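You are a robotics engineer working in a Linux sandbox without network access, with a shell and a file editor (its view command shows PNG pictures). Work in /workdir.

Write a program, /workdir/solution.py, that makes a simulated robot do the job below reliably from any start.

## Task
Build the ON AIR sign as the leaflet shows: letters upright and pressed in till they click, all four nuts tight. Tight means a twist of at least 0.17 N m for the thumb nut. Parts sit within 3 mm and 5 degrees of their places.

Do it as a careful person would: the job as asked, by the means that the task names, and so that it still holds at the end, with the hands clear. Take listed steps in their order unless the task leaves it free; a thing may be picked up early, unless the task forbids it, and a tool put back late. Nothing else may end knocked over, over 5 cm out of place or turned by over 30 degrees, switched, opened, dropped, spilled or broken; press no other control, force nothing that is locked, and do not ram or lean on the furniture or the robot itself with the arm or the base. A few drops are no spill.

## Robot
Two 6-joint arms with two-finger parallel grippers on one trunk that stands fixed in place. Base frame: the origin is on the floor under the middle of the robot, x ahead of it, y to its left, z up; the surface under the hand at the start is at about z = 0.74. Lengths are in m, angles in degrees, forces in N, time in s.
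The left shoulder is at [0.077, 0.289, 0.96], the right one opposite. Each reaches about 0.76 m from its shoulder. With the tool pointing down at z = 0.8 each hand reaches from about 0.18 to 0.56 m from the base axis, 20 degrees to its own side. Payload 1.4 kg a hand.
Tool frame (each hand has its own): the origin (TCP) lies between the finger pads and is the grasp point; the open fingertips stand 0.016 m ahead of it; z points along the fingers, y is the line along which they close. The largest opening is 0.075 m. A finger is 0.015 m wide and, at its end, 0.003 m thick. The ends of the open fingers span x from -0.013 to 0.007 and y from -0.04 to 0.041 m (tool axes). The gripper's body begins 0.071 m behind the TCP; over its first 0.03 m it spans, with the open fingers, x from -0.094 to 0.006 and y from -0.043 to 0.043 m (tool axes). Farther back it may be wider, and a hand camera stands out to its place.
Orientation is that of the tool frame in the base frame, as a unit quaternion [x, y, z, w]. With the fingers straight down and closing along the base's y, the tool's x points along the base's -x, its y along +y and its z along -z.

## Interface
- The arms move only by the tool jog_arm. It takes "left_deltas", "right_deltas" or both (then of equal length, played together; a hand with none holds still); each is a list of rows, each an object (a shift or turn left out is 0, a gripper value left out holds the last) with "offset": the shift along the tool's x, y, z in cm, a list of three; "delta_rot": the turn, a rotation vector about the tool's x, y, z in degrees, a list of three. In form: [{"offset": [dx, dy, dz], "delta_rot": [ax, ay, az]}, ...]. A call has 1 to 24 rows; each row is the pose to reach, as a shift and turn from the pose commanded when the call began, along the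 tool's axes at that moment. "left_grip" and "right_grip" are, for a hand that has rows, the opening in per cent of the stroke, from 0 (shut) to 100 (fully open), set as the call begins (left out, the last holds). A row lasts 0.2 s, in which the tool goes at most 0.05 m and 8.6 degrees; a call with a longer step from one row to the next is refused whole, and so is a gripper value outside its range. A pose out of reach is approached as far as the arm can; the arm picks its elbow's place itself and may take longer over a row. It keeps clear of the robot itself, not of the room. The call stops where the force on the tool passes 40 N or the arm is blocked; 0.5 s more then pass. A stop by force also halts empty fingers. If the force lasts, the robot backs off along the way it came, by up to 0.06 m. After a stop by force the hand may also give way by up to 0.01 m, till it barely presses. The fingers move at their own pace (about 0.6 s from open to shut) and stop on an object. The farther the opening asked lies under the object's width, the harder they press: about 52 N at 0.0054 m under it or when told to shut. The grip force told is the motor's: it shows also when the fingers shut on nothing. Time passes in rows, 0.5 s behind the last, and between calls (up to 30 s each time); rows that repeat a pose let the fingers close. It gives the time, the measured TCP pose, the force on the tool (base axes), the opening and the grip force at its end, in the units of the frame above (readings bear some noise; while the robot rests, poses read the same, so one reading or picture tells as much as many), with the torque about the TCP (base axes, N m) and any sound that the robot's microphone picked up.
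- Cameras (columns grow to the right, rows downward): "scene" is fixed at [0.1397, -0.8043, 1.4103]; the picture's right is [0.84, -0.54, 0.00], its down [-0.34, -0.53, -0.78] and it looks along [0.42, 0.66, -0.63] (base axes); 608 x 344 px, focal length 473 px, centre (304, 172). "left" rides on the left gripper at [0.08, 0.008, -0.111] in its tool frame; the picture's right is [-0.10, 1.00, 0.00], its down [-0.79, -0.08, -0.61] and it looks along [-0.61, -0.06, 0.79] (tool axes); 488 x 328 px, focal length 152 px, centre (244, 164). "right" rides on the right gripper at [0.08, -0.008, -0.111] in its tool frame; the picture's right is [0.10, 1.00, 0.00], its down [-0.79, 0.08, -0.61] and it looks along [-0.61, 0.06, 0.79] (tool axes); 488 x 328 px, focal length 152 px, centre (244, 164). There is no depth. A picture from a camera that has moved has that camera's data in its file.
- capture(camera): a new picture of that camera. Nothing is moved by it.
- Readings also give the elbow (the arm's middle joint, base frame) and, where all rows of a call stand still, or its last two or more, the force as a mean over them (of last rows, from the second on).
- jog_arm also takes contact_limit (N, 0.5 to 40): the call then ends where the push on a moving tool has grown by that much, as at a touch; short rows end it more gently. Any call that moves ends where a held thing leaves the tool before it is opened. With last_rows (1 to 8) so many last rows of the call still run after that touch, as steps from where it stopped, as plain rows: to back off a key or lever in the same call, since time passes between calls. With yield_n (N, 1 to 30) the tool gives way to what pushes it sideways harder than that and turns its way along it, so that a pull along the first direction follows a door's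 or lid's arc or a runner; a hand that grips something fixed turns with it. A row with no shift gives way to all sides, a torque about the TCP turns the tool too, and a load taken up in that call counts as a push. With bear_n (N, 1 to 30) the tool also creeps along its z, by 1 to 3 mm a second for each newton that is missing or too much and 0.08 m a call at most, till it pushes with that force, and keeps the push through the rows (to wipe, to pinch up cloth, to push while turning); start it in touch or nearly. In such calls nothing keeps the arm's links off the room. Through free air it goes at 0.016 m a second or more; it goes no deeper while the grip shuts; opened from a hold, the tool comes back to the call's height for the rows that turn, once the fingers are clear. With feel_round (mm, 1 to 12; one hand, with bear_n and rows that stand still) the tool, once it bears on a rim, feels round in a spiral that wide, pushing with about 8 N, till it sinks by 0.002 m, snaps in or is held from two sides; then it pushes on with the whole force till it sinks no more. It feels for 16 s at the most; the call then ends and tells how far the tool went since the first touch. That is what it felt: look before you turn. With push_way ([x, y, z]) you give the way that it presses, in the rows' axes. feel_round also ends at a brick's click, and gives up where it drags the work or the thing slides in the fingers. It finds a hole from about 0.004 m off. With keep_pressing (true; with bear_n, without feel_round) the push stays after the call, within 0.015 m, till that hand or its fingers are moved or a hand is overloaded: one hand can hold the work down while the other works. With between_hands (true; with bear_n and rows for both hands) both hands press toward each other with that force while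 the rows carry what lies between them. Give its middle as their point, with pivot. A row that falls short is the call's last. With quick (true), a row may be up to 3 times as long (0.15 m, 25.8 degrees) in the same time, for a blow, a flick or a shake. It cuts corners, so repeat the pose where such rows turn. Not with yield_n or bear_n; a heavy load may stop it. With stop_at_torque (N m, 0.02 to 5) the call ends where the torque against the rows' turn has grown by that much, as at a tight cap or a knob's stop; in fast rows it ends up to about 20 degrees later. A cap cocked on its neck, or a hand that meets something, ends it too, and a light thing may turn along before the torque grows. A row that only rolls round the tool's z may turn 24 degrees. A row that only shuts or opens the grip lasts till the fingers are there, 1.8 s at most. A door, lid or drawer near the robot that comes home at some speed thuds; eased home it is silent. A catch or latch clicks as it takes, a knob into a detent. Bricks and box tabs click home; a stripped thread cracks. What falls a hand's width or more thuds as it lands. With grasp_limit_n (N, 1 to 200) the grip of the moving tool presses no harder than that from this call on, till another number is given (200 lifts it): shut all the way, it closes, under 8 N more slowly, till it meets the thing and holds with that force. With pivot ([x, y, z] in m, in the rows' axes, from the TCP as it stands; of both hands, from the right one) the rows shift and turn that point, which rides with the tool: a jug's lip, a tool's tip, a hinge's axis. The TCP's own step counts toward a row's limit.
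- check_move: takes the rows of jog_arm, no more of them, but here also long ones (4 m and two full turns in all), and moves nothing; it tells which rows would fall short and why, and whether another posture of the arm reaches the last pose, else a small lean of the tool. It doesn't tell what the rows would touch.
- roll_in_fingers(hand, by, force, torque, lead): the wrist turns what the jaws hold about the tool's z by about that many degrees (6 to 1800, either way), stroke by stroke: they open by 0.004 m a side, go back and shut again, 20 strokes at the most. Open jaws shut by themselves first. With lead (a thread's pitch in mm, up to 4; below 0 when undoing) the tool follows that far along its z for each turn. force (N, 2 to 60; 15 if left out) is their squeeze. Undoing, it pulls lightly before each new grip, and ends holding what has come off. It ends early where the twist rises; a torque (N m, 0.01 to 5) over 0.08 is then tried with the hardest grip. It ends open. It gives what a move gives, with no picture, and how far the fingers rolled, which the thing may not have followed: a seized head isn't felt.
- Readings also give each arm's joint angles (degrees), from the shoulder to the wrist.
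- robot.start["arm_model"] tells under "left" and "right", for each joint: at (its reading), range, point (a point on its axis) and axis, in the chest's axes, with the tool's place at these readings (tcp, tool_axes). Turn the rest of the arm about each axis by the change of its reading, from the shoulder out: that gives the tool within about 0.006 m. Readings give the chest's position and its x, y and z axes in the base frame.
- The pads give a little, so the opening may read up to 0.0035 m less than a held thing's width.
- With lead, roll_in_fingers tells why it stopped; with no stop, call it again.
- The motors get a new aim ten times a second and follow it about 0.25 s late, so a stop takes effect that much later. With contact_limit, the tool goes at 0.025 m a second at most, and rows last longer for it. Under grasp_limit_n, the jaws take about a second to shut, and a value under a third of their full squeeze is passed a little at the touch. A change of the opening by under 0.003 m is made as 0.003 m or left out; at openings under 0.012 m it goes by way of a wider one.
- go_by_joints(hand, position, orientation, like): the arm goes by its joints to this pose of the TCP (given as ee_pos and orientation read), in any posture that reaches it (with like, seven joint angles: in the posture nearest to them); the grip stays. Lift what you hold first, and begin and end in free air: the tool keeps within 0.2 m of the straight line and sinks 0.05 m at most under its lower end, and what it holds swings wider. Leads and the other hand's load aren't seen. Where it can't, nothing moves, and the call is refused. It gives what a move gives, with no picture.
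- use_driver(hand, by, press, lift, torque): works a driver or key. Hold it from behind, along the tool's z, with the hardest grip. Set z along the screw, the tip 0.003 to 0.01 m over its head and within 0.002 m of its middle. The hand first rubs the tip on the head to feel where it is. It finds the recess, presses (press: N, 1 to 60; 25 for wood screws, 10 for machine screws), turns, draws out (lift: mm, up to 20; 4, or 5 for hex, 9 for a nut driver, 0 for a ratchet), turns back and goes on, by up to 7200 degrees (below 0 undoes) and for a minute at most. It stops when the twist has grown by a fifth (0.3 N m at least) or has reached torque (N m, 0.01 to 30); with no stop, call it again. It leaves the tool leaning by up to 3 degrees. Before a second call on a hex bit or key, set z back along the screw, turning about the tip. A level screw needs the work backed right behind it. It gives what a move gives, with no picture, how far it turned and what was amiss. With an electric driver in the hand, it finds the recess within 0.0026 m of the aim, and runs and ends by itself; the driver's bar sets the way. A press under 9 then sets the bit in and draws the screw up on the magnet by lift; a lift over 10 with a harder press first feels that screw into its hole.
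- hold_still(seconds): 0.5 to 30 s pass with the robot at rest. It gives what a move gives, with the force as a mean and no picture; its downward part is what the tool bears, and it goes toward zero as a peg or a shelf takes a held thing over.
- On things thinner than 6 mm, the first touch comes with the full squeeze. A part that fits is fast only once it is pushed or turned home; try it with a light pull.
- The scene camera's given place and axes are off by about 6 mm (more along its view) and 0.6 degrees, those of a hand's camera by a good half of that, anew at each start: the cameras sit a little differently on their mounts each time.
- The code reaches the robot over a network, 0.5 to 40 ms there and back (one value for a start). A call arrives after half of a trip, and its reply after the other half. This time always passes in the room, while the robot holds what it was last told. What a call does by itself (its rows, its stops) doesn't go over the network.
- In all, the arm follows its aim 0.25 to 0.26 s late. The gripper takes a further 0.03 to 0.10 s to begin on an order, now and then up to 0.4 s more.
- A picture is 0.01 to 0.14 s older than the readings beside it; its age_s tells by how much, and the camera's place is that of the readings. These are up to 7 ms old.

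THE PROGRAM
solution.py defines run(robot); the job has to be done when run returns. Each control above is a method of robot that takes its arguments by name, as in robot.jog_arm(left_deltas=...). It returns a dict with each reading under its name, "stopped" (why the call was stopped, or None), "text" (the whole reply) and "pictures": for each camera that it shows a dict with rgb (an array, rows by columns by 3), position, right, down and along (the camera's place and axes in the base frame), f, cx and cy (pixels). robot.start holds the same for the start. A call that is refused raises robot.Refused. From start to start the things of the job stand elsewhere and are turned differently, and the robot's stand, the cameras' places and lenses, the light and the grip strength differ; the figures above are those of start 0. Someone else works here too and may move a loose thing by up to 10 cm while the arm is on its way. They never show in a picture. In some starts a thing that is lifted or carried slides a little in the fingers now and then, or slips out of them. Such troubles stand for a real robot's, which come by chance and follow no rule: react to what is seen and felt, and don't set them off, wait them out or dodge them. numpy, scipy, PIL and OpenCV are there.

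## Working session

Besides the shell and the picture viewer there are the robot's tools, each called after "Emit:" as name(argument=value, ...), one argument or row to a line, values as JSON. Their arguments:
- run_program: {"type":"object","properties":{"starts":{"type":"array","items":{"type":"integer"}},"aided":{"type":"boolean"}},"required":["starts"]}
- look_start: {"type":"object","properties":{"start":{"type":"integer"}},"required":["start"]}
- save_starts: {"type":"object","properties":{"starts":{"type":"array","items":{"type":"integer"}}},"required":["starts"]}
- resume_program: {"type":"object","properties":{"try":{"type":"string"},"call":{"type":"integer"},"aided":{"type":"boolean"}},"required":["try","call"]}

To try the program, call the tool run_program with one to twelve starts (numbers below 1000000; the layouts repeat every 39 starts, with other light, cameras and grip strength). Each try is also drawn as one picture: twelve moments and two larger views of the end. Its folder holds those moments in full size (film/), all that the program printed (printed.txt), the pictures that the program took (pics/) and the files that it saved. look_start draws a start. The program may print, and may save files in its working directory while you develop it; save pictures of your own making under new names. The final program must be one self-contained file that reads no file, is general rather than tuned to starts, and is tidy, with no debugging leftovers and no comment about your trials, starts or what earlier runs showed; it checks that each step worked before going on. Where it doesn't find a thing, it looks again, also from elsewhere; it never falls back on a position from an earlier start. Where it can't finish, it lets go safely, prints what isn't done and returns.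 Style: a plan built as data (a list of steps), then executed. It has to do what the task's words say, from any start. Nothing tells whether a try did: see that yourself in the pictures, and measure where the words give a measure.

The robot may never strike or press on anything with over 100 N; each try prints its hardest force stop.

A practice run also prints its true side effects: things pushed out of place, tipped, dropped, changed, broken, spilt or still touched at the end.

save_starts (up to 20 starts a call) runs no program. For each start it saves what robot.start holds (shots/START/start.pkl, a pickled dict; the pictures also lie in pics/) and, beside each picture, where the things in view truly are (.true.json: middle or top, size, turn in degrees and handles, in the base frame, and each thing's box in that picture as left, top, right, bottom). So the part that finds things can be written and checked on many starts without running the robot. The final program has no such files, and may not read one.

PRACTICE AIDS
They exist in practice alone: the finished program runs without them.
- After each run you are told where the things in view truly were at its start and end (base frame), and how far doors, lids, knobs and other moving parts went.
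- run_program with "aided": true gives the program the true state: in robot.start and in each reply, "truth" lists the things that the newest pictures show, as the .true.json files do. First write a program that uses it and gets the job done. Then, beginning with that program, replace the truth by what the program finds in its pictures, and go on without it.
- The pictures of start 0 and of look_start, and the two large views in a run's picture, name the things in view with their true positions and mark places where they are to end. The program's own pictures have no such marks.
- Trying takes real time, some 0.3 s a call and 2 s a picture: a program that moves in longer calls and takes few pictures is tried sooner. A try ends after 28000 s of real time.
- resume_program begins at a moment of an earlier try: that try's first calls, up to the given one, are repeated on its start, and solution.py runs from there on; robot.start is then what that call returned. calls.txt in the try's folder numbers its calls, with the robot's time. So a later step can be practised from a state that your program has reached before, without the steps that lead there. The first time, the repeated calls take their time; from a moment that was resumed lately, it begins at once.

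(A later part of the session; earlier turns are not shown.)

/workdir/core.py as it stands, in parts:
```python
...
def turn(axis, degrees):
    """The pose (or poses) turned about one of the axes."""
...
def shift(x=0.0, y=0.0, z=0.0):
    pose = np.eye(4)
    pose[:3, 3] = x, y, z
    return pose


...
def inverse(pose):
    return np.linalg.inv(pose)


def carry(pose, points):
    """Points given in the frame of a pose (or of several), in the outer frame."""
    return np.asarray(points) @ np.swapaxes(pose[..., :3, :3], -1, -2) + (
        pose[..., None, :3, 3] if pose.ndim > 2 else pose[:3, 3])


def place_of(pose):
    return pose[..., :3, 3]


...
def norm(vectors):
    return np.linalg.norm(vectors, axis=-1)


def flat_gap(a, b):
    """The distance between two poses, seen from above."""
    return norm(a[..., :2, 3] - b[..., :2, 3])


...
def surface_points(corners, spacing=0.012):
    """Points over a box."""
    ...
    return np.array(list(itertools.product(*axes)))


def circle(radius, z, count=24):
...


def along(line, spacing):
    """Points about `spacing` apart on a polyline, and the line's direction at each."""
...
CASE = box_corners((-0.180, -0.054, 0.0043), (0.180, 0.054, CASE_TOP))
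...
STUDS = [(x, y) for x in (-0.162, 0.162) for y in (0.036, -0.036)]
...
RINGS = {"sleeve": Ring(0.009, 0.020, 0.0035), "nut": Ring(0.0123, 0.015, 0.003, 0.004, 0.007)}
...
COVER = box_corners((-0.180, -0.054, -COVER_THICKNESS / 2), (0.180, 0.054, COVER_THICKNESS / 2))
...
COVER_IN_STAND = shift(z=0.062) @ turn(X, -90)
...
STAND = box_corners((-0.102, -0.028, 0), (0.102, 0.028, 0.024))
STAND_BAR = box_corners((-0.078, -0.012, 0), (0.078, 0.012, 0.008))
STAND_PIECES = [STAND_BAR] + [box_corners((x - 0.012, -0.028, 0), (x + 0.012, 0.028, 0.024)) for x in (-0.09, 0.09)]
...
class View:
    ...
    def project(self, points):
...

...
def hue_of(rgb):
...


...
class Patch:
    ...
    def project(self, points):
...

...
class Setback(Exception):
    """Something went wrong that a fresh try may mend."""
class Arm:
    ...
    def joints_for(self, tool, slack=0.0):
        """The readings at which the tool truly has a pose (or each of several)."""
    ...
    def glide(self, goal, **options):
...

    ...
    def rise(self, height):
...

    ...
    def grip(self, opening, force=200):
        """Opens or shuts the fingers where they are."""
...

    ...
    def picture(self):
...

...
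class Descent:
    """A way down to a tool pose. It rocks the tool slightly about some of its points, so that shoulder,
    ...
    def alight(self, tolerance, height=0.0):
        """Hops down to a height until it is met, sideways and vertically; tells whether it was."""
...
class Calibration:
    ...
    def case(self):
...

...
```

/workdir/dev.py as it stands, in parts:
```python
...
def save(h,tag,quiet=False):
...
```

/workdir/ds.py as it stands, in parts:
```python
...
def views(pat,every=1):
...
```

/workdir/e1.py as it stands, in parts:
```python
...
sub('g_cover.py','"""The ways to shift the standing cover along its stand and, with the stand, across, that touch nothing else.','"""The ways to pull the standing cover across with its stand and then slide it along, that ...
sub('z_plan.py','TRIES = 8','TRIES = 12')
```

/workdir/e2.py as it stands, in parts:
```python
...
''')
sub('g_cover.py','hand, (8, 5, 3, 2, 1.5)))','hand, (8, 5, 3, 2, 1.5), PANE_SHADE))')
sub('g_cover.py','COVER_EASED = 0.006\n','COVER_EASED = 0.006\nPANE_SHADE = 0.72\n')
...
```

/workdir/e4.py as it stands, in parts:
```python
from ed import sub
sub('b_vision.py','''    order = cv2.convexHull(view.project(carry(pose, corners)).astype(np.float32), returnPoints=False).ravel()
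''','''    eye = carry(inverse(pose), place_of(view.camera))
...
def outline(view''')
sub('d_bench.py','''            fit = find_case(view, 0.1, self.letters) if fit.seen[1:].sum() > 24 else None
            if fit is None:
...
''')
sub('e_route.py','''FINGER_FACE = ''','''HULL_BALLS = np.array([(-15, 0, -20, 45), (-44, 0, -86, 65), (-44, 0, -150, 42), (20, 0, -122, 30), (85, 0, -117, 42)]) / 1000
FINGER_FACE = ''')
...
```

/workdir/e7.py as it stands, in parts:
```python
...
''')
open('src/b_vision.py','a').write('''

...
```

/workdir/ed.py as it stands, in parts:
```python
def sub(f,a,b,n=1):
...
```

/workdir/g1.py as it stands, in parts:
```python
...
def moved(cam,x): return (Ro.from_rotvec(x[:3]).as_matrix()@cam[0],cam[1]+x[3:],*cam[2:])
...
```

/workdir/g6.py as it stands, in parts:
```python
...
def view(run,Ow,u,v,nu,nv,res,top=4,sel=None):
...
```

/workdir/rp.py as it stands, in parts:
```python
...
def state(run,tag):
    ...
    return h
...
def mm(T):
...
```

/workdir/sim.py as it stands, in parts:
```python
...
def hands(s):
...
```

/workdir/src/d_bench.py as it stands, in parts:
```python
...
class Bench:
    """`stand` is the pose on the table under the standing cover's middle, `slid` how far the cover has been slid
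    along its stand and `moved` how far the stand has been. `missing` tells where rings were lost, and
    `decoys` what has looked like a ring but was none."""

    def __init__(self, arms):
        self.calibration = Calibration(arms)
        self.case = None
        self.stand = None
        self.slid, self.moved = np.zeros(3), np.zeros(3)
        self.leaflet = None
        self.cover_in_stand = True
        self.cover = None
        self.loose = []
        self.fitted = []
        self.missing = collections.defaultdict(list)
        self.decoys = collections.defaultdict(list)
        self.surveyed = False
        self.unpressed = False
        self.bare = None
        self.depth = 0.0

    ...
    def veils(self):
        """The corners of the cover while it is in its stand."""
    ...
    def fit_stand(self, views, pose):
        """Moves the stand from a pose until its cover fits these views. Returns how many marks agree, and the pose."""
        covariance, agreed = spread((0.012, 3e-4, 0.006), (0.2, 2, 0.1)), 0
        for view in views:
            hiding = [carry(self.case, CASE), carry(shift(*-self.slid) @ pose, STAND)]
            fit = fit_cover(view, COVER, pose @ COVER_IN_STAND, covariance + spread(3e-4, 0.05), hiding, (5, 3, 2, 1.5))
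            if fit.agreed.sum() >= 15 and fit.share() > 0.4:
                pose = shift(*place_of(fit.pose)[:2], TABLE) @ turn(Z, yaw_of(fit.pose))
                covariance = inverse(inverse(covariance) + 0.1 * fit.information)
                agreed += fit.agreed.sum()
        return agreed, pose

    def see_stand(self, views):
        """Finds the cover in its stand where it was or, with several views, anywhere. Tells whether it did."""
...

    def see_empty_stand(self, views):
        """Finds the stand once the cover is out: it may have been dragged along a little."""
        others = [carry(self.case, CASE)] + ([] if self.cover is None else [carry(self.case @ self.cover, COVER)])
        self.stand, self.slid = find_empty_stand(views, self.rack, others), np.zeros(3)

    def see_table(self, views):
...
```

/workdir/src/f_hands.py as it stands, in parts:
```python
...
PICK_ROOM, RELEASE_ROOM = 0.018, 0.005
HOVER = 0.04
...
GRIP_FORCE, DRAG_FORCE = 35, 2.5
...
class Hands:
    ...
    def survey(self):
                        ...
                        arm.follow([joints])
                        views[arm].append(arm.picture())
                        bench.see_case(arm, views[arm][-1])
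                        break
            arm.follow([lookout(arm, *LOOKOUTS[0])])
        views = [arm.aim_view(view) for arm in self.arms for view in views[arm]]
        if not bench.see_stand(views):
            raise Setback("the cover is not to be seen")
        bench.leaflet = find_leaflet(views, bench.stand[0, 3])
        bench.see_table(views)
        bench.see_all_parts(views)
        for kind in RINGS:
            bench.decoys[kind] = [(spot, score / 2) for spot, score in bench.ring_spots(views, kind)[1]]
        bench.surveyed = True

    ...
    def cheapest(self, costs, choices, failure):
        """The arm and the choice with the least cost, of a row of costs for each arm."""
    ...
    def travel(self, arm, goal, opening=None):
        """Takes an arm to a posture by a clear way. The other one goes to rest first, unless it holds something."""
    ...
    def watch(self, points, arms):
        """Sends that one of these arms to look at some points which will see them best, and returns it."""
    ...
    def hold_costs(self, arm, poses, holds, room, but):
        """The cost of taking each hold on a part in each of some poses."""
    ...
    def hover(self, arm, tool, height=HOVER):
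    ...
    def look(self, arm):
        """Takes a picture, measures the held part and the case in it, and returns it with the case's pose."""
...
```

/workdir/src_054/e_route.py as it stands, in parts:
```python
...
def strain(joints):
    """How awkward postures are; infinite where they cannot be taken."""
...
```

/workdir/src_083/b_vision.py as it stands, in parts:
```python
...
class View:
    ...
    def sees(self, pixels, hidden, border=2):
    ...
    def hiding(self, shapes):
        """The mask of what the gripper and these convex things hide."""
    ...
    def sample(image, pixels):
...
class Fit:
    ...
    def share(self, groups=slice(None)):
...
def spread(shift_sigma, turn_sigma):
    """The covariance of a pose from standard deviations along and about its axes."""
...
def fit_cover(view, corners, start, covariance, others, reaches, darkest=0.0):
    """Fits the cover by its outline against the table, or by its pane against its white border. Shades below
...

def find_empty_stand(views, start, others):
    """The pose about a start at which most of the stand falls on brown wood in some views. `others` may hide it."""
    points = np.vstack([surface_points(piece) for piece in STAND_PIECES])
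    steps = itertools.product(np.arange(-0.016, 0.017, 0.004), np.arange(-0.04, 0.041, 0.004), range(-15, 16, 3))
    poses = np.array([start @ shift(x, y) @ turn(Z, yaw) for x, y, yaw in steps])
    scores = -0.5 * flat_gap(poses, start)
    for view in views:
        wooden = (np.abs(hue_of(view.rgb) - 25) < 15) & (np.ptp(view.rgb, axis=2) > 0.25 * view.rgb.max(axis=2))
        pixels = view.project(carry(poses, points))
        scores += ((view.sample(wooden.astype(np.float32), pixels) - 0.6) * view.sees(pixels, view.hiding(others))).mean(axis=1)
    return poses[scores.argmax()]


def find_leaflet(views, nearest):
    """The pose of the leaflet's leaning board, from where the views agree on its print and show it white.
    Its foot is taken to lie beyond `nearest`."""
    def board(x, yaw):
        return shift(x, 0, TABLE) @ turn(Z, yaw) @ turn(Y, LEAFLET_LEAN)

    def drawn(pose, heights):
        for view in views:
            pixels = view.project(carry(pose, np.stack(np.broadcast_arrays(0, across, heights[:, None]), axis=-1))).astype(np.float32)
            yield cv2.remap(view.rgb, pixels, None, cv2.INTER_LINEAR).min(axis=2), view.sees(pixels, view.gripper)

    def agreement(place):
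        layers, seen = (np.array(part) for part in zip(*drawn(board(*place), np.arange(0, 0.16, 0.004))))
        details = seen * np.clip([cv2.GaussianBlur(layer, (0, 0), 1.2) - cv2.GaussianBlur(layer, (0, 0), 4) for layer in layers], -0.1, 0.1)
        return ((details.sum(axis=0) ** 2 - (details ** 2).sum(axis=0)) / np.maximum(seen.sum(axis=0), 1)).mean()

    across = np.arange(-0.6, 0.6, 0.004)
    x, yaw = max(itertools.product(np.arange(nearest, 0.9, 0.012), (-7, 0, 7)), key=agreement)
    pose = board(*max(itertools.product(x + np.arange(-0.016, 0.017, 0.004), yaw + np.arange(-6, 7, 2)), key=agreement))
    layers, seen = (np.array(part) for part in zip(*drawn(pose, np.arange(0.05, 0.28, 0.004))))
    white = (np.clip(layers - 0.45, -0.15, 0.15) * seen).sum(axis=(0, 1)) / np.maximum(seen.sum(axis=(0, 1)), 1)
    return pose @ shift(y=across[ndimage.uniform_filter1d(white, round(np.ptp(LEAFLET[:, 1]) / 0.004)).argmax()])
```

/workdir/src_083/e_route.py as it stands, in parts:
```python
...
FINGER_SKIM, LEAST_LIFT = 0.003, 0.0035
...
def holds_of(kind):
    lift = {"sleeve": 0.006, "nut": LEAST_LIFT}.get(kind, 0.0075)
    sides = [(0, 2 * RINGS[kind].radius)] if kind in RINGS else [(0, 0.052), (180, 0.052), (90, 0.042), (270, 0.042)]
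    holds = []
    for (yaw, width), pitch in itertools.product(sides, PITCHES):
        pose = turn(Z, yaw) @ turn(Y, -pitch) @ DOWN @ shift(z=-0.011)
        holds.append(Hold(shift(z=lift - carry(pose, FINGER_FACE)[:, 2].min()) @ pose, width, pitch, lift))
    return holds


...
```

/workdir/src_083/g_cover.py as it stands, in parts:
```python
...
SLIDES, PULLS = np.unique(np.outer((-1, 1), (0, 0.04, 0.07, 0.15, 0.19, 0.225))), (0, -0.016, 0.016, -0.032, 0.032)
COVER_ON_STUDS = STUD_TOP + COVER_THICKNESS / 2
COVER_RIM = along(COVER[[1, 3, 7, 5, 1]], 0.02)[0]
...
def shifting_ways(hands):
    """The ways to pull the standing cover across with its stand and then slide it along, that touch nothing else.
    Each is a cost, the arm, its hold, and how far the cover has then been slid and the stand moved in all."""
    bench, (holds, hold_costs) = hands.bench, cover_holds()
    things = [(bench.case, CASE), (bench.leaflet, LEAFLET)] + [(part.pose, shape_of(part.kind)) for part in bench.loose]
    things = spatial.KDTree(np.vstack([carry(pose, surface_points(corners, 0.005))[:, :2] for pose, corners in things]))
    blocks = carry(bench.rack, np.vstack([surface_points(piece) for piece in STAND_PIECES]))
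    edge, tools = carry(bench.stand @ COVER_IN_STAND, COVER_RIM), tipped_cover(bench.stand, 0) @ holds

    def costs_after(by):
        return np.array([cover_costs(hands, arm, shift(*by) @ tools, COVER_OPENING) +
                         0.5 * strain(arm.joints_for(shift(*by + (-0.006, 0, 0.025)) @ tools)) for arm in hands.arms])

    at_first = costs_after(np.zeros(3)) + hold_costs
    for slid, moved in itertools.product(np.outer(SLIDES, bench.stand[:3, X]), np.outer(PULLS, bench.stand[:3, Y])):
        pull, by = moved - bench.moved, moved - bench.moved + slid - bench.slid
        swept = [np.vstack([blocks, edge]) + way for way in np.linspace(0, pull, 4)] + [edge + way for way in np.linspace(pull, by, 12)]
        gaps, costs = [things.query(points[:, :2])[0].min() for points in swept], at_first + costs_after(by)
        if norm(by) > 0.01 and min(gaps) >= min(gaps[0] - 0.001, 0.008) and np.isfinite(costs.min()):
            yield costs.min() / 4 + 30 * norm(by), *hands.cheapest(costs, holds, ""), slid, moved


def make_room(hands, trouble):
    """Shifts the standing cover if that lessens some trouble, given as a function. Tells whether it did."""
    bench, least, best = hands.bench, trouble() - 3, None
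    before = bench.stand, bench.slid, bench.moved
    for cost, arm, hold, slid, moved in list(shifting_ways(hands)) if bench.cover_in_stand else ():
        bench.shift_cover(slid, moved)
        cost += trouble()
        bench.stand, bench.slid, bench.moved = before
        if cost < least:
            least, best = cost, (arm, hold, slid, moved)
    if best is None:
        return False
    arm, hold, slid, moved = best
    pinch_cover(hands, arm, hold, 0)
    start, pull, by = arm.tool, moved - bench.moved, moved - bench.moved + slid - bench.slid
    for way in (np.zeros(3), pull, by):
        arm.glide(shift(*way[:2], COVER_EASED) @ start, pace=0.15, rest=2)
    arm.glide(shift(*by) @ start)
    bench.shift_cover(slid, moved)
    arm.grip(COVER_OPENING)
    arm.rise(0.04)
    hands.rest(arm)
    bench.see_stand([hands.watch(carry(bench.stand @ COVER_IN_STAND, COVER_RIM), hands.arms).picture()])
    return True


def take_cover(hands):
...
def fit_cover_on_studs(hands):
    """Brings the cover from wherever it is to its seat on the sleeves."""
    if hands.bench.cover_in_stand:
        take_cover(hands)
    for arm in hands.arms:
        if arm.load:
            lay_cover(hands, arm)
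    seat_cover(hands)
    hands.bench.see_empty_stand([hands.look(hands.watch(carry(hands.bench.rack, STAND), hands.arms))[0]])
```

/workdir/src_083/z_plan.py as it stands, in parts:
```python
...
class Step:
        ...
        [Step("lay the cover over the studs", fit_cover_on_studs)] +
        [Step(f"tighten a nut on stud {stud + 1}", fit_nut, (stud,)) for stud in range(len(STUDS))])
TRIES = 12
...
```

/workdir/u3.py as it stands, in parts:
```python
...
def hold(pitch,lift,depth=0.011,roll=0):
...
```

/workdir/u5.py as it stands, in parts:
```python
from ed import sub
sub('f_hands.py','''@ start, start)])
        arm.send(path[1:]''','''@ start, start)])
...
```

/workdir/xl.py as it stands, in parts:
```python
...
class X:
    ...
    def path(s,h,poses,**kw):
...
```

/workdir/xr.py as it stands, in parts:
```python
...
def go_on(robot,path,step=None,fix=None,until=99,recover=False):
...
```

```bash
cd /workdir && cat > t_ed.py <<'E'
from ed import sub
sub('e_route.py','''    lift = {"sleeve": 0.006, "nut": LEAST_LIFT}.get(kind, 0.0075)
    sides = [(0, 2 * RINGS[kind].radius)] if kind in RINGS else [(0, 0.052), (180, 0.052), (90, 0.042), (270, 0.042)]
    holds = []
''','''    """The holds on a part that stands upright, or on a block of the stand."""
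    lift, holds = {"sleeve": 0.006, "nut": LEAST_LIFT, "block": 0.012}.get(kind, 0.0075), []
    if kind in RINGS:
        sides = [(0, 2 * RINGS[kind].radius)]
    else:
        sides = [(90, 0.024), (270, 0.024)] if kind == "block" else [(0, 0.052), (180, 0.052), (90, 0.042), (270, 0.042)]
''')
sub('b_vision.py','''def find_empty_stand(views, start, others):''','''def find_rack(views, start, others):''')
sub('b_vision.py','''np.arange(-0.016, 0.017, 0.004), np.arange(-0.04, 0.041, 0.004), range(-15, 16, 3))''','''np.arange(-0.2, 0.201, 0.004), np.arange(-0.04, 0.041, 0.004), range(-15, 16, 3))''')
sub('d_bench.py','''    def see_empty_stand(self, views):
        """Finds the stand once the cover is out: it may have been dragged along a little."""
        others = [carry(self.case, CASE)] + ([] if self.cover is None else [carry(self.case @ self.cover, COVER)])
        self.stand, self.slid = find_empty_stand(views, self.rack, others), np.zeros(3)
''','''    def see_rack(self, view):
        """Finds the stand itself, which the cover may have dragged along."""
        others = [carry(self.case, CASE)] + ([] if self.cover is None else [carry(self.case @ self.cover, COVER)])
        rack, lengthwise = find_rack([view], self.rack, others), self.stand[:3, X]
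        if self.cover_in_stand:
            self.slid = lengthwise * (place_of(self.stand - rack) @ lengthwise)
        else:
            self.stand, self.slid = rack, np.zeros(3)
''')
sub('d_bench.py','''`moved` how far the stand has been. `missing`''','''`moved` how far the stand has been pulled across from its `home`. `missing`''')
sub('d_bench.py','''        self.stand = None
''','''        self.stand = self.home = None
''')
sub('f_hands.py','''        bench.leaflet = find_leaflet(views, bench.stand[0, 3])
''','''        bench.home, bench.leaflet = bench.stand, find_leaflet(views, bench.stand[0, 3])
''')
sub('g_cover.py','''        swept = [np.vstack([blocks, edge]) + way for way in np.linspace(0, pull, 4)] + [edge + way for way in np.linspace(pull, by, 12)]
''','''        outward = bench.slid / max(norm(bench.slid), 1e-6)
        pushed = outward * min(slid @ outward - OFF_BLOCK, 0) * (norm(bench.slid) > OFF_BLOCK - 0.01)
        swept = [np.vstack([blocks, edge]) + way for way in np.linspace(0, pull, 4)]
        swept += [np.vstack([edge + way, blocks + pull + push]) for way, push in zip(np.linspace(pull, by, 12), np.linspace(0, pushed, 12))]
''')
sub('g_cover.py','''30 * norm(by), *hands''','''30 * (norm(by) + norm(pushed)), *hands''')
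sub('g_cover.py','''    Each is a cost, the arm, its hold, and how far the cover has then been slid and the stand moved in all."""''','''    Each is a cost, the arm, its hold, and how far the cover has then been slid and the stand moved in all.
    A cover that has left one of the blocks pushes the stand along when it comes back."""''')
sub('g_cover.py','''COVER_ON_STUDS =''','''OFF_BLOCK = COVER[-1, X] - STAND_BAR[-1, X]
STAND_LEEWAY = 0.035
COVER_ON_STUDS =''')
sub('g_cover.py','''    bench.see_stand([hands.watch(carry(bench.stand @ COVER_IN_STAND, COVER_RIM), hands.arms).picture()])
    return True
''','''    bench.see_stand([hands.watch(carry(bench.stand @ COVER_IN_STAND, COVER_RIM), hands.arms).picture()])
    look_at_stand(hands)
    return True
''')
sub('g_cover.py','''def make_room(hands, trouble):''','''def look_at_stand(hands):
    hands.bench.see_rack(hands.look(hands.watch(carry(hands.bench.rack, STAND), hands.arms))[0])


def make_room(hands, trouble):''')
sub('g_cover.py','''    hands.bench.see_empty_stand([hands.look(hands.watch(carry(hands.bench.rack, STAND), hands.arms))[0]])
''','''    look_at_stand(hands)


def return_stand(hands):
    """Slides the empty stand back by one of its blocks, if it has got far from where it stood."""
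    bench, holds = hands.bench, holds_of("block")
    for _ in range(3):
        if flat_gap(bench.stand, bench.home) < STAND_LEEWAY:
            return
        back = shift(*place_of(bench.home - bench.stand))
        cheeks = bench.stand @ np.array([shift(x, y) for x in (-0.09, 0.09) for y in (-0.014, 0.014)])
        tools = np.array([cheek @ hold.pose for hold in holds for cheek in cheeks])
        costs = [hands.hold_costs(arm, cheeks, holds, PICK_ROOM, None).ravel() + strain(arm.joints_for(back @ tools)) for arm in hands.arms]
        arm, tool = hands.cheapest(costs, tools, "the stand cannot be reached")
        hands.travel(arm, hands.hover(arm, tool), holds[0].width + PICK_ROOM)
        Descent(arm, tool).alight((0.004, 0.004))
        arm.grip(0, GRIP_FORCE)
        if abs(arm.opening - holds[0].width) < 0.006:
            arm.glide(back @ tool, pace=0.15, rest=2)
            bench.stand = back @ bench.stand
        arm.grip(holds[0].width + PICK_ROOM)
        arm.rise(HOVER)
        look_at_stand(hands)
    raise Setback("the stand does not go back")
''')
sub('z_plan.py','''fit_nut, (stud,)) for stud in range(len(STUDS))])''','''fit_nut, (stud,)) for stud in range(len(STUDS))] +
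        [Step("leave the cover's stand where it stood", return_stand)])''')
E
python3 t_ed.py; python3 build.py; cat > u21.py <<'E'
from rp import *
import os,time
np.set_printoptions(precision=0,suppress=True,linewidth=200)
# picture after make_room and the one of see_empty_stand
for r in ['079_start103','079_start106','079_start107','079_start108','079_start118','079_start127','084_start108','069_start64','069_start69','069_start67']:
    L=open(f'runs/{r}/log.txt').read().split('\n');k=0;ks=[]
    for l in L:
        if ' capture ' in l: k=int(l.split()[-1])
        if l.startswith('MAKE_ROOM True') or l.startswith('=====STEP 11'): ks.append(k)
    home=state(r,'s1').bench.stand if os.path.exists(f'runs/{r}/ck/s1.pkl') else None
    for k in ks:
        h,arm,v=look(r,k);b=h.bench;t=time.time()
        others=[carry(b.case,CASE)]+([] if b.cover is None else [carry(b.case@b.cover,COVER)])
        p=find_rack([v],b.rack,others)
        print(r,k,b.cover_in_stand,'from rack',mm(inverse(b.rack)@p)[[0,1,5]],'from home',None if home is None else 1000*place_of(p-home)[:2],'%.1fs'%(time.time()-t))
E
python3 u21.py 2>&1 | tail -30
```

```text
079_start103 37 True from rack [12. 20. -3.] from home [-50.  11.] 1.2s
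079_start103 124 False from rack [28.  4.  3.] from home [-41.  24.] 0.9s
079_start106 84 True from rack [ 0. 40. -0.] from home [-71.  -5.] 0.9s
079_start106 109 False from rack [ 0. 12. -0.] from home [-45.  -5.] 0.9s
079_start107 25 True from rack [-4. 24. -6.] from home [-56.  -3.] 0.9s
079_start107 100 False from rack [-8.  4.  0.] from home [-46. -12.] 1.1s
079_start108 47 True from rack [-4. -0.  3.] from home [-1. -6.] 1.0s
079_start118 74 True from rack [188.  40.  -3.] from home [-72. 187.] 1.0s
079_start118 101 False from rack [ 4. -0.  3.] from home [-24.   3.] 0.9s
079_start127 31 True from rack [ 4. 40. -6.] from home [-39.   1.] 1.0s
079_start127 82 False from rack [-4.  4. -0.] from home [-4. -9.] 0.9s
084_start108 14 True from rack [-136.   40.   15.] from home None 1.0s
069_start64 36 True from rack [24. 16.  6.] from home [-48.  23.] 0.9s
069_start64 85 False from rack [40.  8.  3.] from home [-43.  28.] 1.3s
069_start69 46 True from rack [0. 4. 3.] from home [-3. -0.] 0.9s
069_start69 122 False from rack [12.  4.  3.] from home [-5.  1.] 1.2s
069_start67 129 True from rack [132.  40. -15.] from home [-91. 127.] 0.9s
069_start67 143 False from rack [4. 4. 0.] from home [-47.   7.] 1.2s
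```

```bash
cd /workdir && cat > u21.py <<'E'
from rp import *
import os,time
np.set_printoptions(precision=0,suppress=True,linewidth=200)
ims=[]
for r,k in [('079_start118',74),('084_start108',14),('069_start64',36),('069_start64',85),('069_start67',143),('079_start103',124)]:
    h,arm,v=look(r,k);b=h.bench
    others=[carry(b.case,CASE)]+([] if b.cover is None else [carry(b.case@b.cover,COVER)])
    p=find_rack([v],b.rack,others)
    im=np.ascontiguousarray(v.raw.copy())
    wooden = (np.abs(hue_of(v.rgb) - 25) < 15) & (np.ptp(v.rgb, axis=2) > 0.25 * v.rgb.max(axis=2))
    im[wooden]=(im[wooden]*0.5+np.array([127,0,127])).astype(np.uint8)
    for pose,c in ((b.rack,(0,255,255)),(p,(0,255,0))):
        for piece in STAND_PIECES:
            px=v.project(carry(pose,piece))
            if np.isfinite(px).all(): cv2.polylines(im,[cv2.convexHull(px.astype(np.int32))],True,c,1)
    ims.append(im)
Image.fromarray(np.vstack([np.hstack(ims[:3]),np.hstack(ims[3:])])).save('v/a.png')
E
python3 u21.py 2>&1 | tail -30
```

```text
(no output)
```

View /workdir/v/a.png

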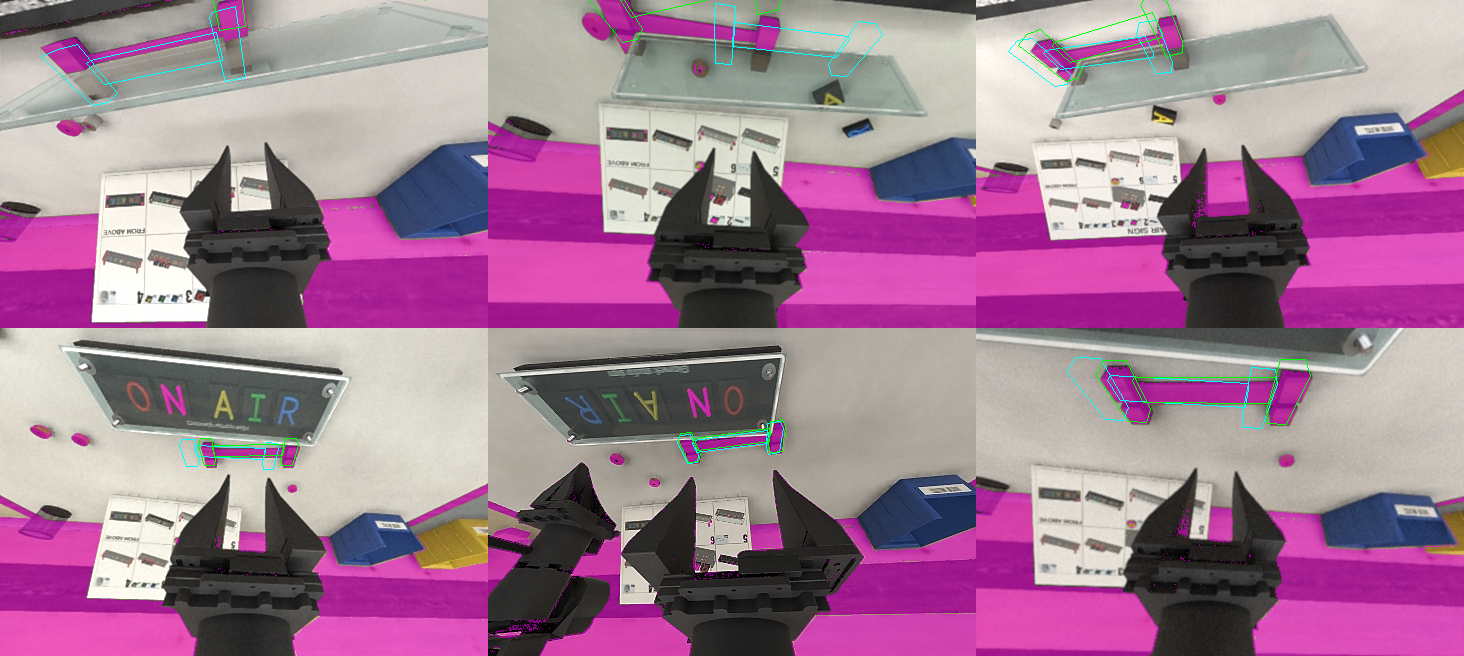

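```bash
cd /workdir && cat > t_ed.py <<'E'
from ed import sub
import re
s=open('src/b_vision.py').read()
a=s.index('def find_rack');b=s.index('def find_leaflet')
s=s[:a]+'''def find_rack(view, start, others, play):
    """The pose about a start at which most of the stand falls on brown wood in a view. `others` may hide it,
    and `play` is how far it may have gone across."""
    points = np.vstack([surface_points(piece) for piece in STAND_PIECES])
    steps = itertools.product(np.linspace(-0.2, 0.2, 101), np.linspace(-play, play, 21), np.linspace(-375, 375, 11) * play)
    poses = np.array([start @ shift(x, y) @ turn(Z, yaw) for x, y, yaw in steps])
    wooden = (np.abs(hue_of(view.rgb) - 25) < 15) & (np.ptp(view.rgb, axis=2) > 0.25 * view.rgb.max(axis=2))
    pixels = view.project(carry(poses, points))
    scores = ((view.sample(wooden.astype(np.float32), pixels) - 0.6) * view.sees(pixels, view.hiding(others))).mean(axis=1)
    return poses[np.argmax(scores - 0.4 * flat_gap(poses, start))]


'''+s[b:]
open('src/b_vision.py','w').write(s)
sub('d_bench.py','''        others = [carry(self.case, CASE)] + ([] if self.cover is None else [carry(self.case @ self.cover, COVER)])
        rack, lengthwise = find_rack([view], self.rack, others), self.stand[:3, X]
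''','''        others = [carry(self.case, CASE)] + self.veils() + ([] if self.cover is None else [carry(self.case @ self.cover, COVER)])
        rack, lengthwise = find_rack(view, self.rack, others, 0.012 if self.cover_in_stand else 0.04), self.stand[:3, X]
''')
E
python3 t_ed.py; python3 build.py; cat > u21.py <<'E'
from rp import *
import os,time
np.set_printoptions(precision=0,suppress=True,linewidth=200)
for r,k in [('079_start118',74),('084_start108',14),('069_start64',36),('079_start103',37),('079_start106',84),('079_start107',25),('079_start108',47),('079_start127',31),('069_start67',129),('069_start69',46)]:
    h,arm,v=look(r,k);b=h.bench;s0=b.slid;ok=b.see_stand([v]);b.see_rack(v)
    print(r,k,ok,1000*s0,1000*b.slid,1000*place_of(b.rack))
E
python3 u21.py 2>&1 | tail -30
```

```text
079_start118 74 False [-5. 70.  0.] [-4. 62.  0.] [487. 145. 740.]
084_start108 14 True [  0. -40.  -0.] [-4. 76.  0.] [ 589. -137.  740.]
069_start64 36 True [ -3. 150.   0.] [ -7. 122.   0.] [586. -52. 740.]
079_start103 37 True [ -4. 150.   0.] [ -5. 130.   0.] [579. -62. 740.]
079_start106 84 True [ 0. -0. -0.] [ 0. -0. -0.] [505. -39. 740.]
079_start107 25 False [  -1. -150.   -0.] [  -2. -146.   -0.] [517.  85. 740.]
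079_start108 47 True [  3. 190.   0.] [ -4. 190.   0.] [592.  -6. 740.]
079_start127 31 True [  3. -70.  -0.] [  3. -70.  -0.] [578.  12. 740.]
069_start67 129 True [ 0. -0. -0.] [ 0. -4. -0.] [503. -29. 740.]
069_start69 46 True [  3. 190.   0.] [  1. 182.   0.] [584. -11. 740.]
```

```bash
cd /workdir && grep -n "^def fit_cover" -A32 src/b_vision.py | cut -d- -f2- ; cat > u22.py <<'E'
from rp import *
import os,time
np.set_printoptions(precision=1,suppress=True,linewidth=200)
ims=[]
for r,k in [('079_start118',74),('084_start108',14),('079_start107',25),('069_start64',36),('079_start103',37),('079_start106',84),('079_start108',47),('079_start127',31),('069_start67',129),('069_start69',46)]:
    h,arm,v=look(r,k);b=h.bench;im=np.ascontiguousarray(v.raw.copy());o=[]
    hiding = [carry(b.case, CASE), carry(b.rack, STAND)]
    for cov,reach,c in ((spread((0.012, 3e-4, 0.006), (0.2, 2, 0.1)),(5,3,2,1.5),(255,0,0)),(spread((0.012, 0.002, 0.006), (2, 2, 0.7)),(12,8,5,3,2,1.5),(0,255,0))):
        fit=fit_cover(v,COVER,b.stand@COVER_IN_STAND,cov+spread(3e-4,.05),hiding,reach)
        o+=[int(fit.agreed.sum()),round(float(fit.share()),2),mm(inverse(b.stand@COVER_IN_STAND)@fit.pose)]
        px=v.project(carry(fit.pose,COVER_RIM))
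        for p in px[np.isfinite(px).all(1)]: cv2.circle(im,tuple(int(round(x)) for x in p),1,c,-1)
    print(r,k,*o);ims.append(im[:200])
Image.fromarray(np.vstack([np.hstack(ims[:3]),np.hstack(ims[3:6])])).save('v/a.png')
E
python3 u22.py 2>&1 | tail -30
```

```text
492:def fit_cover(view, corners, start, covariance, others, reaches, darkest=0.0):
    """Fits the cover by its outline against the table, or by its pane against its white border. Shades below
    `darkest` count as one, so that the edges of things behind the pane do not show."""
    shade, hidden = -view.rgb[..., 0].clip(darkest), view.hiding(others)
    return fit_pose(view, lambda pose, reach: [outline(view, pose, corners, shade, hidden, 0.008, contrast=0.07)],
                    start, covariance, reaches)


def find_stand(views):
    """The pose of the stand, from where the views agree on an upright sheet of the cover's tint."""
    layers = []
    for height in (0.025, 0.05, 0.075, 0.1, 0.135):
        plans = [Plan(view, TABLE + height, 0.005) for view in views]
        votes = sum(np.clip(plan.draw(plan.view.tint()) / 0.4, 0, 1) * plan.seen for plan in plans)
        layers.append((votes / (sum(plan.seen for plan in plans) + 0.5)).astype(np.float32))
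    sheet, guesses = np.mean(layers[:-1], axis=0) + np.min(layers[:-1], axis=0) - layers[-1], []
    for yaw in range(0, 180, 3):
        x, y = np.abs(stencil(0.22, plans[0].cell, yaw))
        score = mean_under(sheet, (y < 0.004) & (x < 0.18)) - 0.4 * mean_under(sheet, (y < 0.004) & (np.abs(x - 0.2) < 0.02))
        guesses.append((score.max(), plans[0].pose(np.unravel_index(score.argmax(), score.shape), yaw)))
    score, pose = max(guesses, key=lambda guess: guess[0])
    return pose if score > 0.35 else None


def find_rack(view, start, others, play):
    """The pose about a start at which most of the stand falls on brown wood in a view. `others` may hide it,
    and `play` is how far it may have gone across."""
    points = np.vstack([surface_points(piece) for piece in STAND_PIECES])
    steps = itertools.product(np.linspace(-0.2, 0.2, 101), np.linspace(-play, play, 21), np.linspace(-375, 375, 11) * play)
    poses = np.array([start @ shift(x, y) @ turn(Z, yaw) for x, y, yaw in steps])
    wooden = (np.abs(hue_of(view.rgb) - 25) < 15) & (np.ptp(view.rgb, axis=2) > 0.25 * view.rgb.max(axis=2))
    pixels = view.project(carry(poses, points))
    scores = ((view.sample(wooden.astype(np.float32), pixels) - 0.6) * view.sees(pixels, view.hiding(others))).mean(axis=1)
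079_start118 74 14 0.17 [-9.3  0.   0.4  0.  -1.2  0. ] 60 0.71 [-11.6   8.4   3.2   0.2  -0.5  -1.6]
084_start108 14 50 0.55 [-12.4  -0.1   0.7  -0.   -2.2   0. ] 61 0.67 [-0.7  1.7 -3.5 -3.1 -2.7 -0.6]
079_start107 25 21 0.22 [ 5.   0.   4.1 -0.1 -0.4 -0. ] 85 0.9 [ 4.2  2.8  6.9 -0.5  0.3 -1.6]
069_start64 36 67 0.71 [-6.7  0.6  1.2 -0.7 -2.8  0.1] 83 0.88 [-0.3 -1.5  2.8 -1.6 -2.3  0.7]
079_start103 37 46 0.49 [-10.2   0.    6.2  -0.   -1.4   0. ] 81 0.86 [-3.4 -0.8  8.3 -1.9 -0.5  1.7]
079_start106 84 81 0.88 [-0.2 -0.8  3.4  0.  -0.2 -0. ] 82 0.89 [-0.4 -1.1  3.4 -0.1 -0.2 -0.1]
079_start108 47 76 0.77 [-2.7  0.3  0.1 -0.8 -1.9  0.1] 81 0.82 [ 1.7  7.5 -0.6 -4.7 -0.9  1.1]
079_start127 31 75 0.82 [-0.9 -0.9  1.9  0.1 -0.  -0. ] 84 0.92 [-3.2 -1.2  1.4 -0.7 -0.6 -0.7]
069_start67 129 47 0.81 [ 2.8 -0.  -3.1  0.   1.4 -0. ] 54 0.92 [-2.5  0.8 -3.3  0.4  1.1 -0.5]
069_start69 46 75 0.77 [-14.4   1.3   2.1  -0.7  -0.7   0.1] 81 0.84 [-4.7  8.6  1.6 -4.6  0.3  1.5]
```

View /workdir/v/a.png

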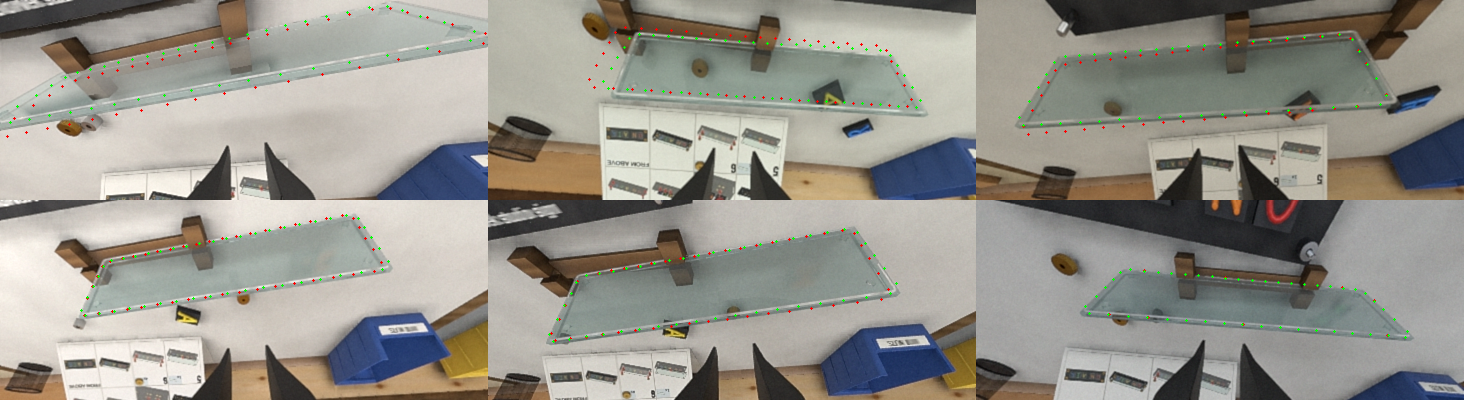

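```bash
cd /workdir && cat > t_ed.py <<'E'
from ed import sub
sub('d_bench.py','''        """Moves the stand from a pose until its cover fits these views. Returns how many marks agree, and the pose."""
        covariance, agreed = spread((0.012, 3e-4, 0.006), (0.2, 2, 0.1)), 0
''','''        """Moves the stand from a pose until its cover fits these views. Returns how many marks agree, and the pose.
        Once shifted, the cover may lean and tip in its slots."""
        covariance, agreed, reaches = spread((0.012, 3e-4, 0.006), (0.2, 2, 0.1)), 0, (5, 3, 2, 1.5)
        play = spread(3e-4, 0.05)
        if self.slid.any() or self.moved.any():
            play, reaches = spread((3e-4, 0.002, 3e-4), (2, 0.05, 0.7)), (12, 8) + reaches
''')
sub('d_bench.py','''covariance + spread(3e-4, 0.05), hiding, (5, 3, 2, 1.5))''','''covariance + play, hiding, reaches)''')
E
python3 t_ed.py; python3 build.py; python3 u21.py 2>&1 | tail; cat > x2.py <<'E'
def _fix(h): h.bench.home=h.bench.rack
def run(robot): go_on(robot,'079_start108/ck/r193',recover=True,fix=_fix)
E
python3 build.py dev.py xc.py xr.py xs.py x2.py
```

```text
079_start118 74 True [-5. 70.  0.] [-4. 50.  0.] [484. 146. 740.]
084_start108 14 True [  0. -40.  -0.] [-5. 84.  0.] [ 595. -134.  740.]
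069_start64 36 True [ -3. 150.   0.] [ -6. 126.   0.] [583. -50. 740.]
079_start103 37 True [ -4. 150.   0.] [ -4. 134.   0.] [575. -59. 740.]
079_start106 84 True [ 0. -0. -0.] [-0.  0.  0.] [505. -39. 740.]
079_start107 25 True [  -1. -150.   -0.] [  -3. -146.   -0.] [511.  89. 740.]
079_start108 47 True [  3. 190.   0.] [ -1. 194.   0.] [589.  -6. 740.]
079_start127 31 True [  3. -70.  -0.] [  4. -74.  -0.] [578.  14. 740.]
069_start67 129 True [ 0. -0. -0.] [ 0. -8. -0.] [503. -31. 740.]
069_start69 46 True [  3. 190.   0.] [  4. 190.   0.] [581.  -9. 740.]
import ok
```

Emit:
resume_program(
  try="079_start108",
  call=193,
)

```text
start 108: the program ran to its end; ended at 2352 s after 1043 calls; force stops 1, the hardest at 40 N; side effects: none; picture: runs/085_start108/film.png
truly, at the start (base frame, m): sign case middle [0.468, 0.024, 0.768], turned -87.0 degrees; spacer sleeve middle [0.478, -0.204, 0.75], turned 38.0 degrees; spacer sleeve middle [0.543, -0.202, 0.75], turned -119.0 degrees; spacer sleeve middle [0.542, -0.287, 0.75], turned -44.0 degrees; spacer sleeve middle [0.347, -0.291, 0.75], turned -81.0 degrees; clear cover middle [0.575, 0.007, 0.802], turned -90.0 degrees; red letter tile middle [0.374, 0.264, 0.749], turned -100.0 degrees; orange letter tile middle [0.325, -0.043, 0.749], turned -64.0 degrees; yellow letter tile middle [0.661, 0.035, 0.749], turned 142.0 degrees; green letter tile middle [0.415, 0.439, 0.749], turned -91.0 degrees; blue letter tile middle [0.728, 0.245, 0.749], turned -124.0 degrees; thumb nut middle [0.296, -0.126, 0.747], turned 148.0 degrees; thumb nut middle [0.298, -0.211, 0.747], turned -54.0 degrees; thumb nut middle [0.587, -0.255, 0.747], turned -103.0 degrees; thumb nut middle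 [0.625, -0.125, 0.747], turned 11.0 degrees; cover stand middle [0.575, 0.007, 0.752], turned -90.0 degrees
truly, at the end (base frame, m): sign case middle [0.468, 0.023, 0.768], turned -87.0 degrees; spacer sleeve middle [0.424, 0.183, 0.771], turned 26.0 degrees; spacer sleeve middle [0.495, 0.187, 0.771], turned -64.0 degrees; spacer sleeve middle [0.441, -0.14, 0.771], turned -30.0 degrees; spacer sleeve middle [0.511, -0.136, 0.771], turned -4.0 degrees; clear cover middle [0.467, 0.025, 0.783], turned -87.0 degrees; red letter tile middle [0.462, 0.139, 0.766], turned -87.0 degrees; orange letter tile middle [0.464, 0.087, 0.766], turned -87.0 degrees; yellow letter tile middle [0.468, 0.011, 0.766], turned -87.0 degrees; green letter tile middle [0.471, -0.04, 0.766], turned 93.0 degrees; blue letter tile middle [0.474, -0.092, 0.766], turned -87.0 degrees; thumb nut middle [0.495, 0.187, 0.799], turned -77.0 degrees; thumb nut middle [0.423, 0.183, 0.799], turned 38.0 degrees; thumb nut middle [0.512, -0.136, 0.799], turned -139.0 degrees; thumb nut middle [0.44, -0.14, 0.799], turned -78.0 degrees
Setback (press in the letter A): the cover has been moved
Setback (press in the letter A): the arm was stopped on its way down
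Setback (press in the letter A): the A is not where it was
Setback (press in the letter A): no A can be reached
Setback (press in the letter A): nothing was felt where something should be
Setback (press in the letter A): nothing was felt where something should be
Setback (put a sleeve on stud 2): the arm was stopped on its way: stopped in row 20 (right hand): the held thing left the tool; the commanded pose is now the measured one
Setback (put a sleeve on stud 2): the arm was stopped on its way: stopped in row 6 (left hand): the held thing left the tool; the commanded pose is now the measured one
Setback (put a sleeve on stud 2): the arm was stopped on its way: stopped in row 6 (left hand): the held thing left the tool; the commanded pose is now the measured one
Setback (tighten a nut on stud 4): no nut can be reached
```

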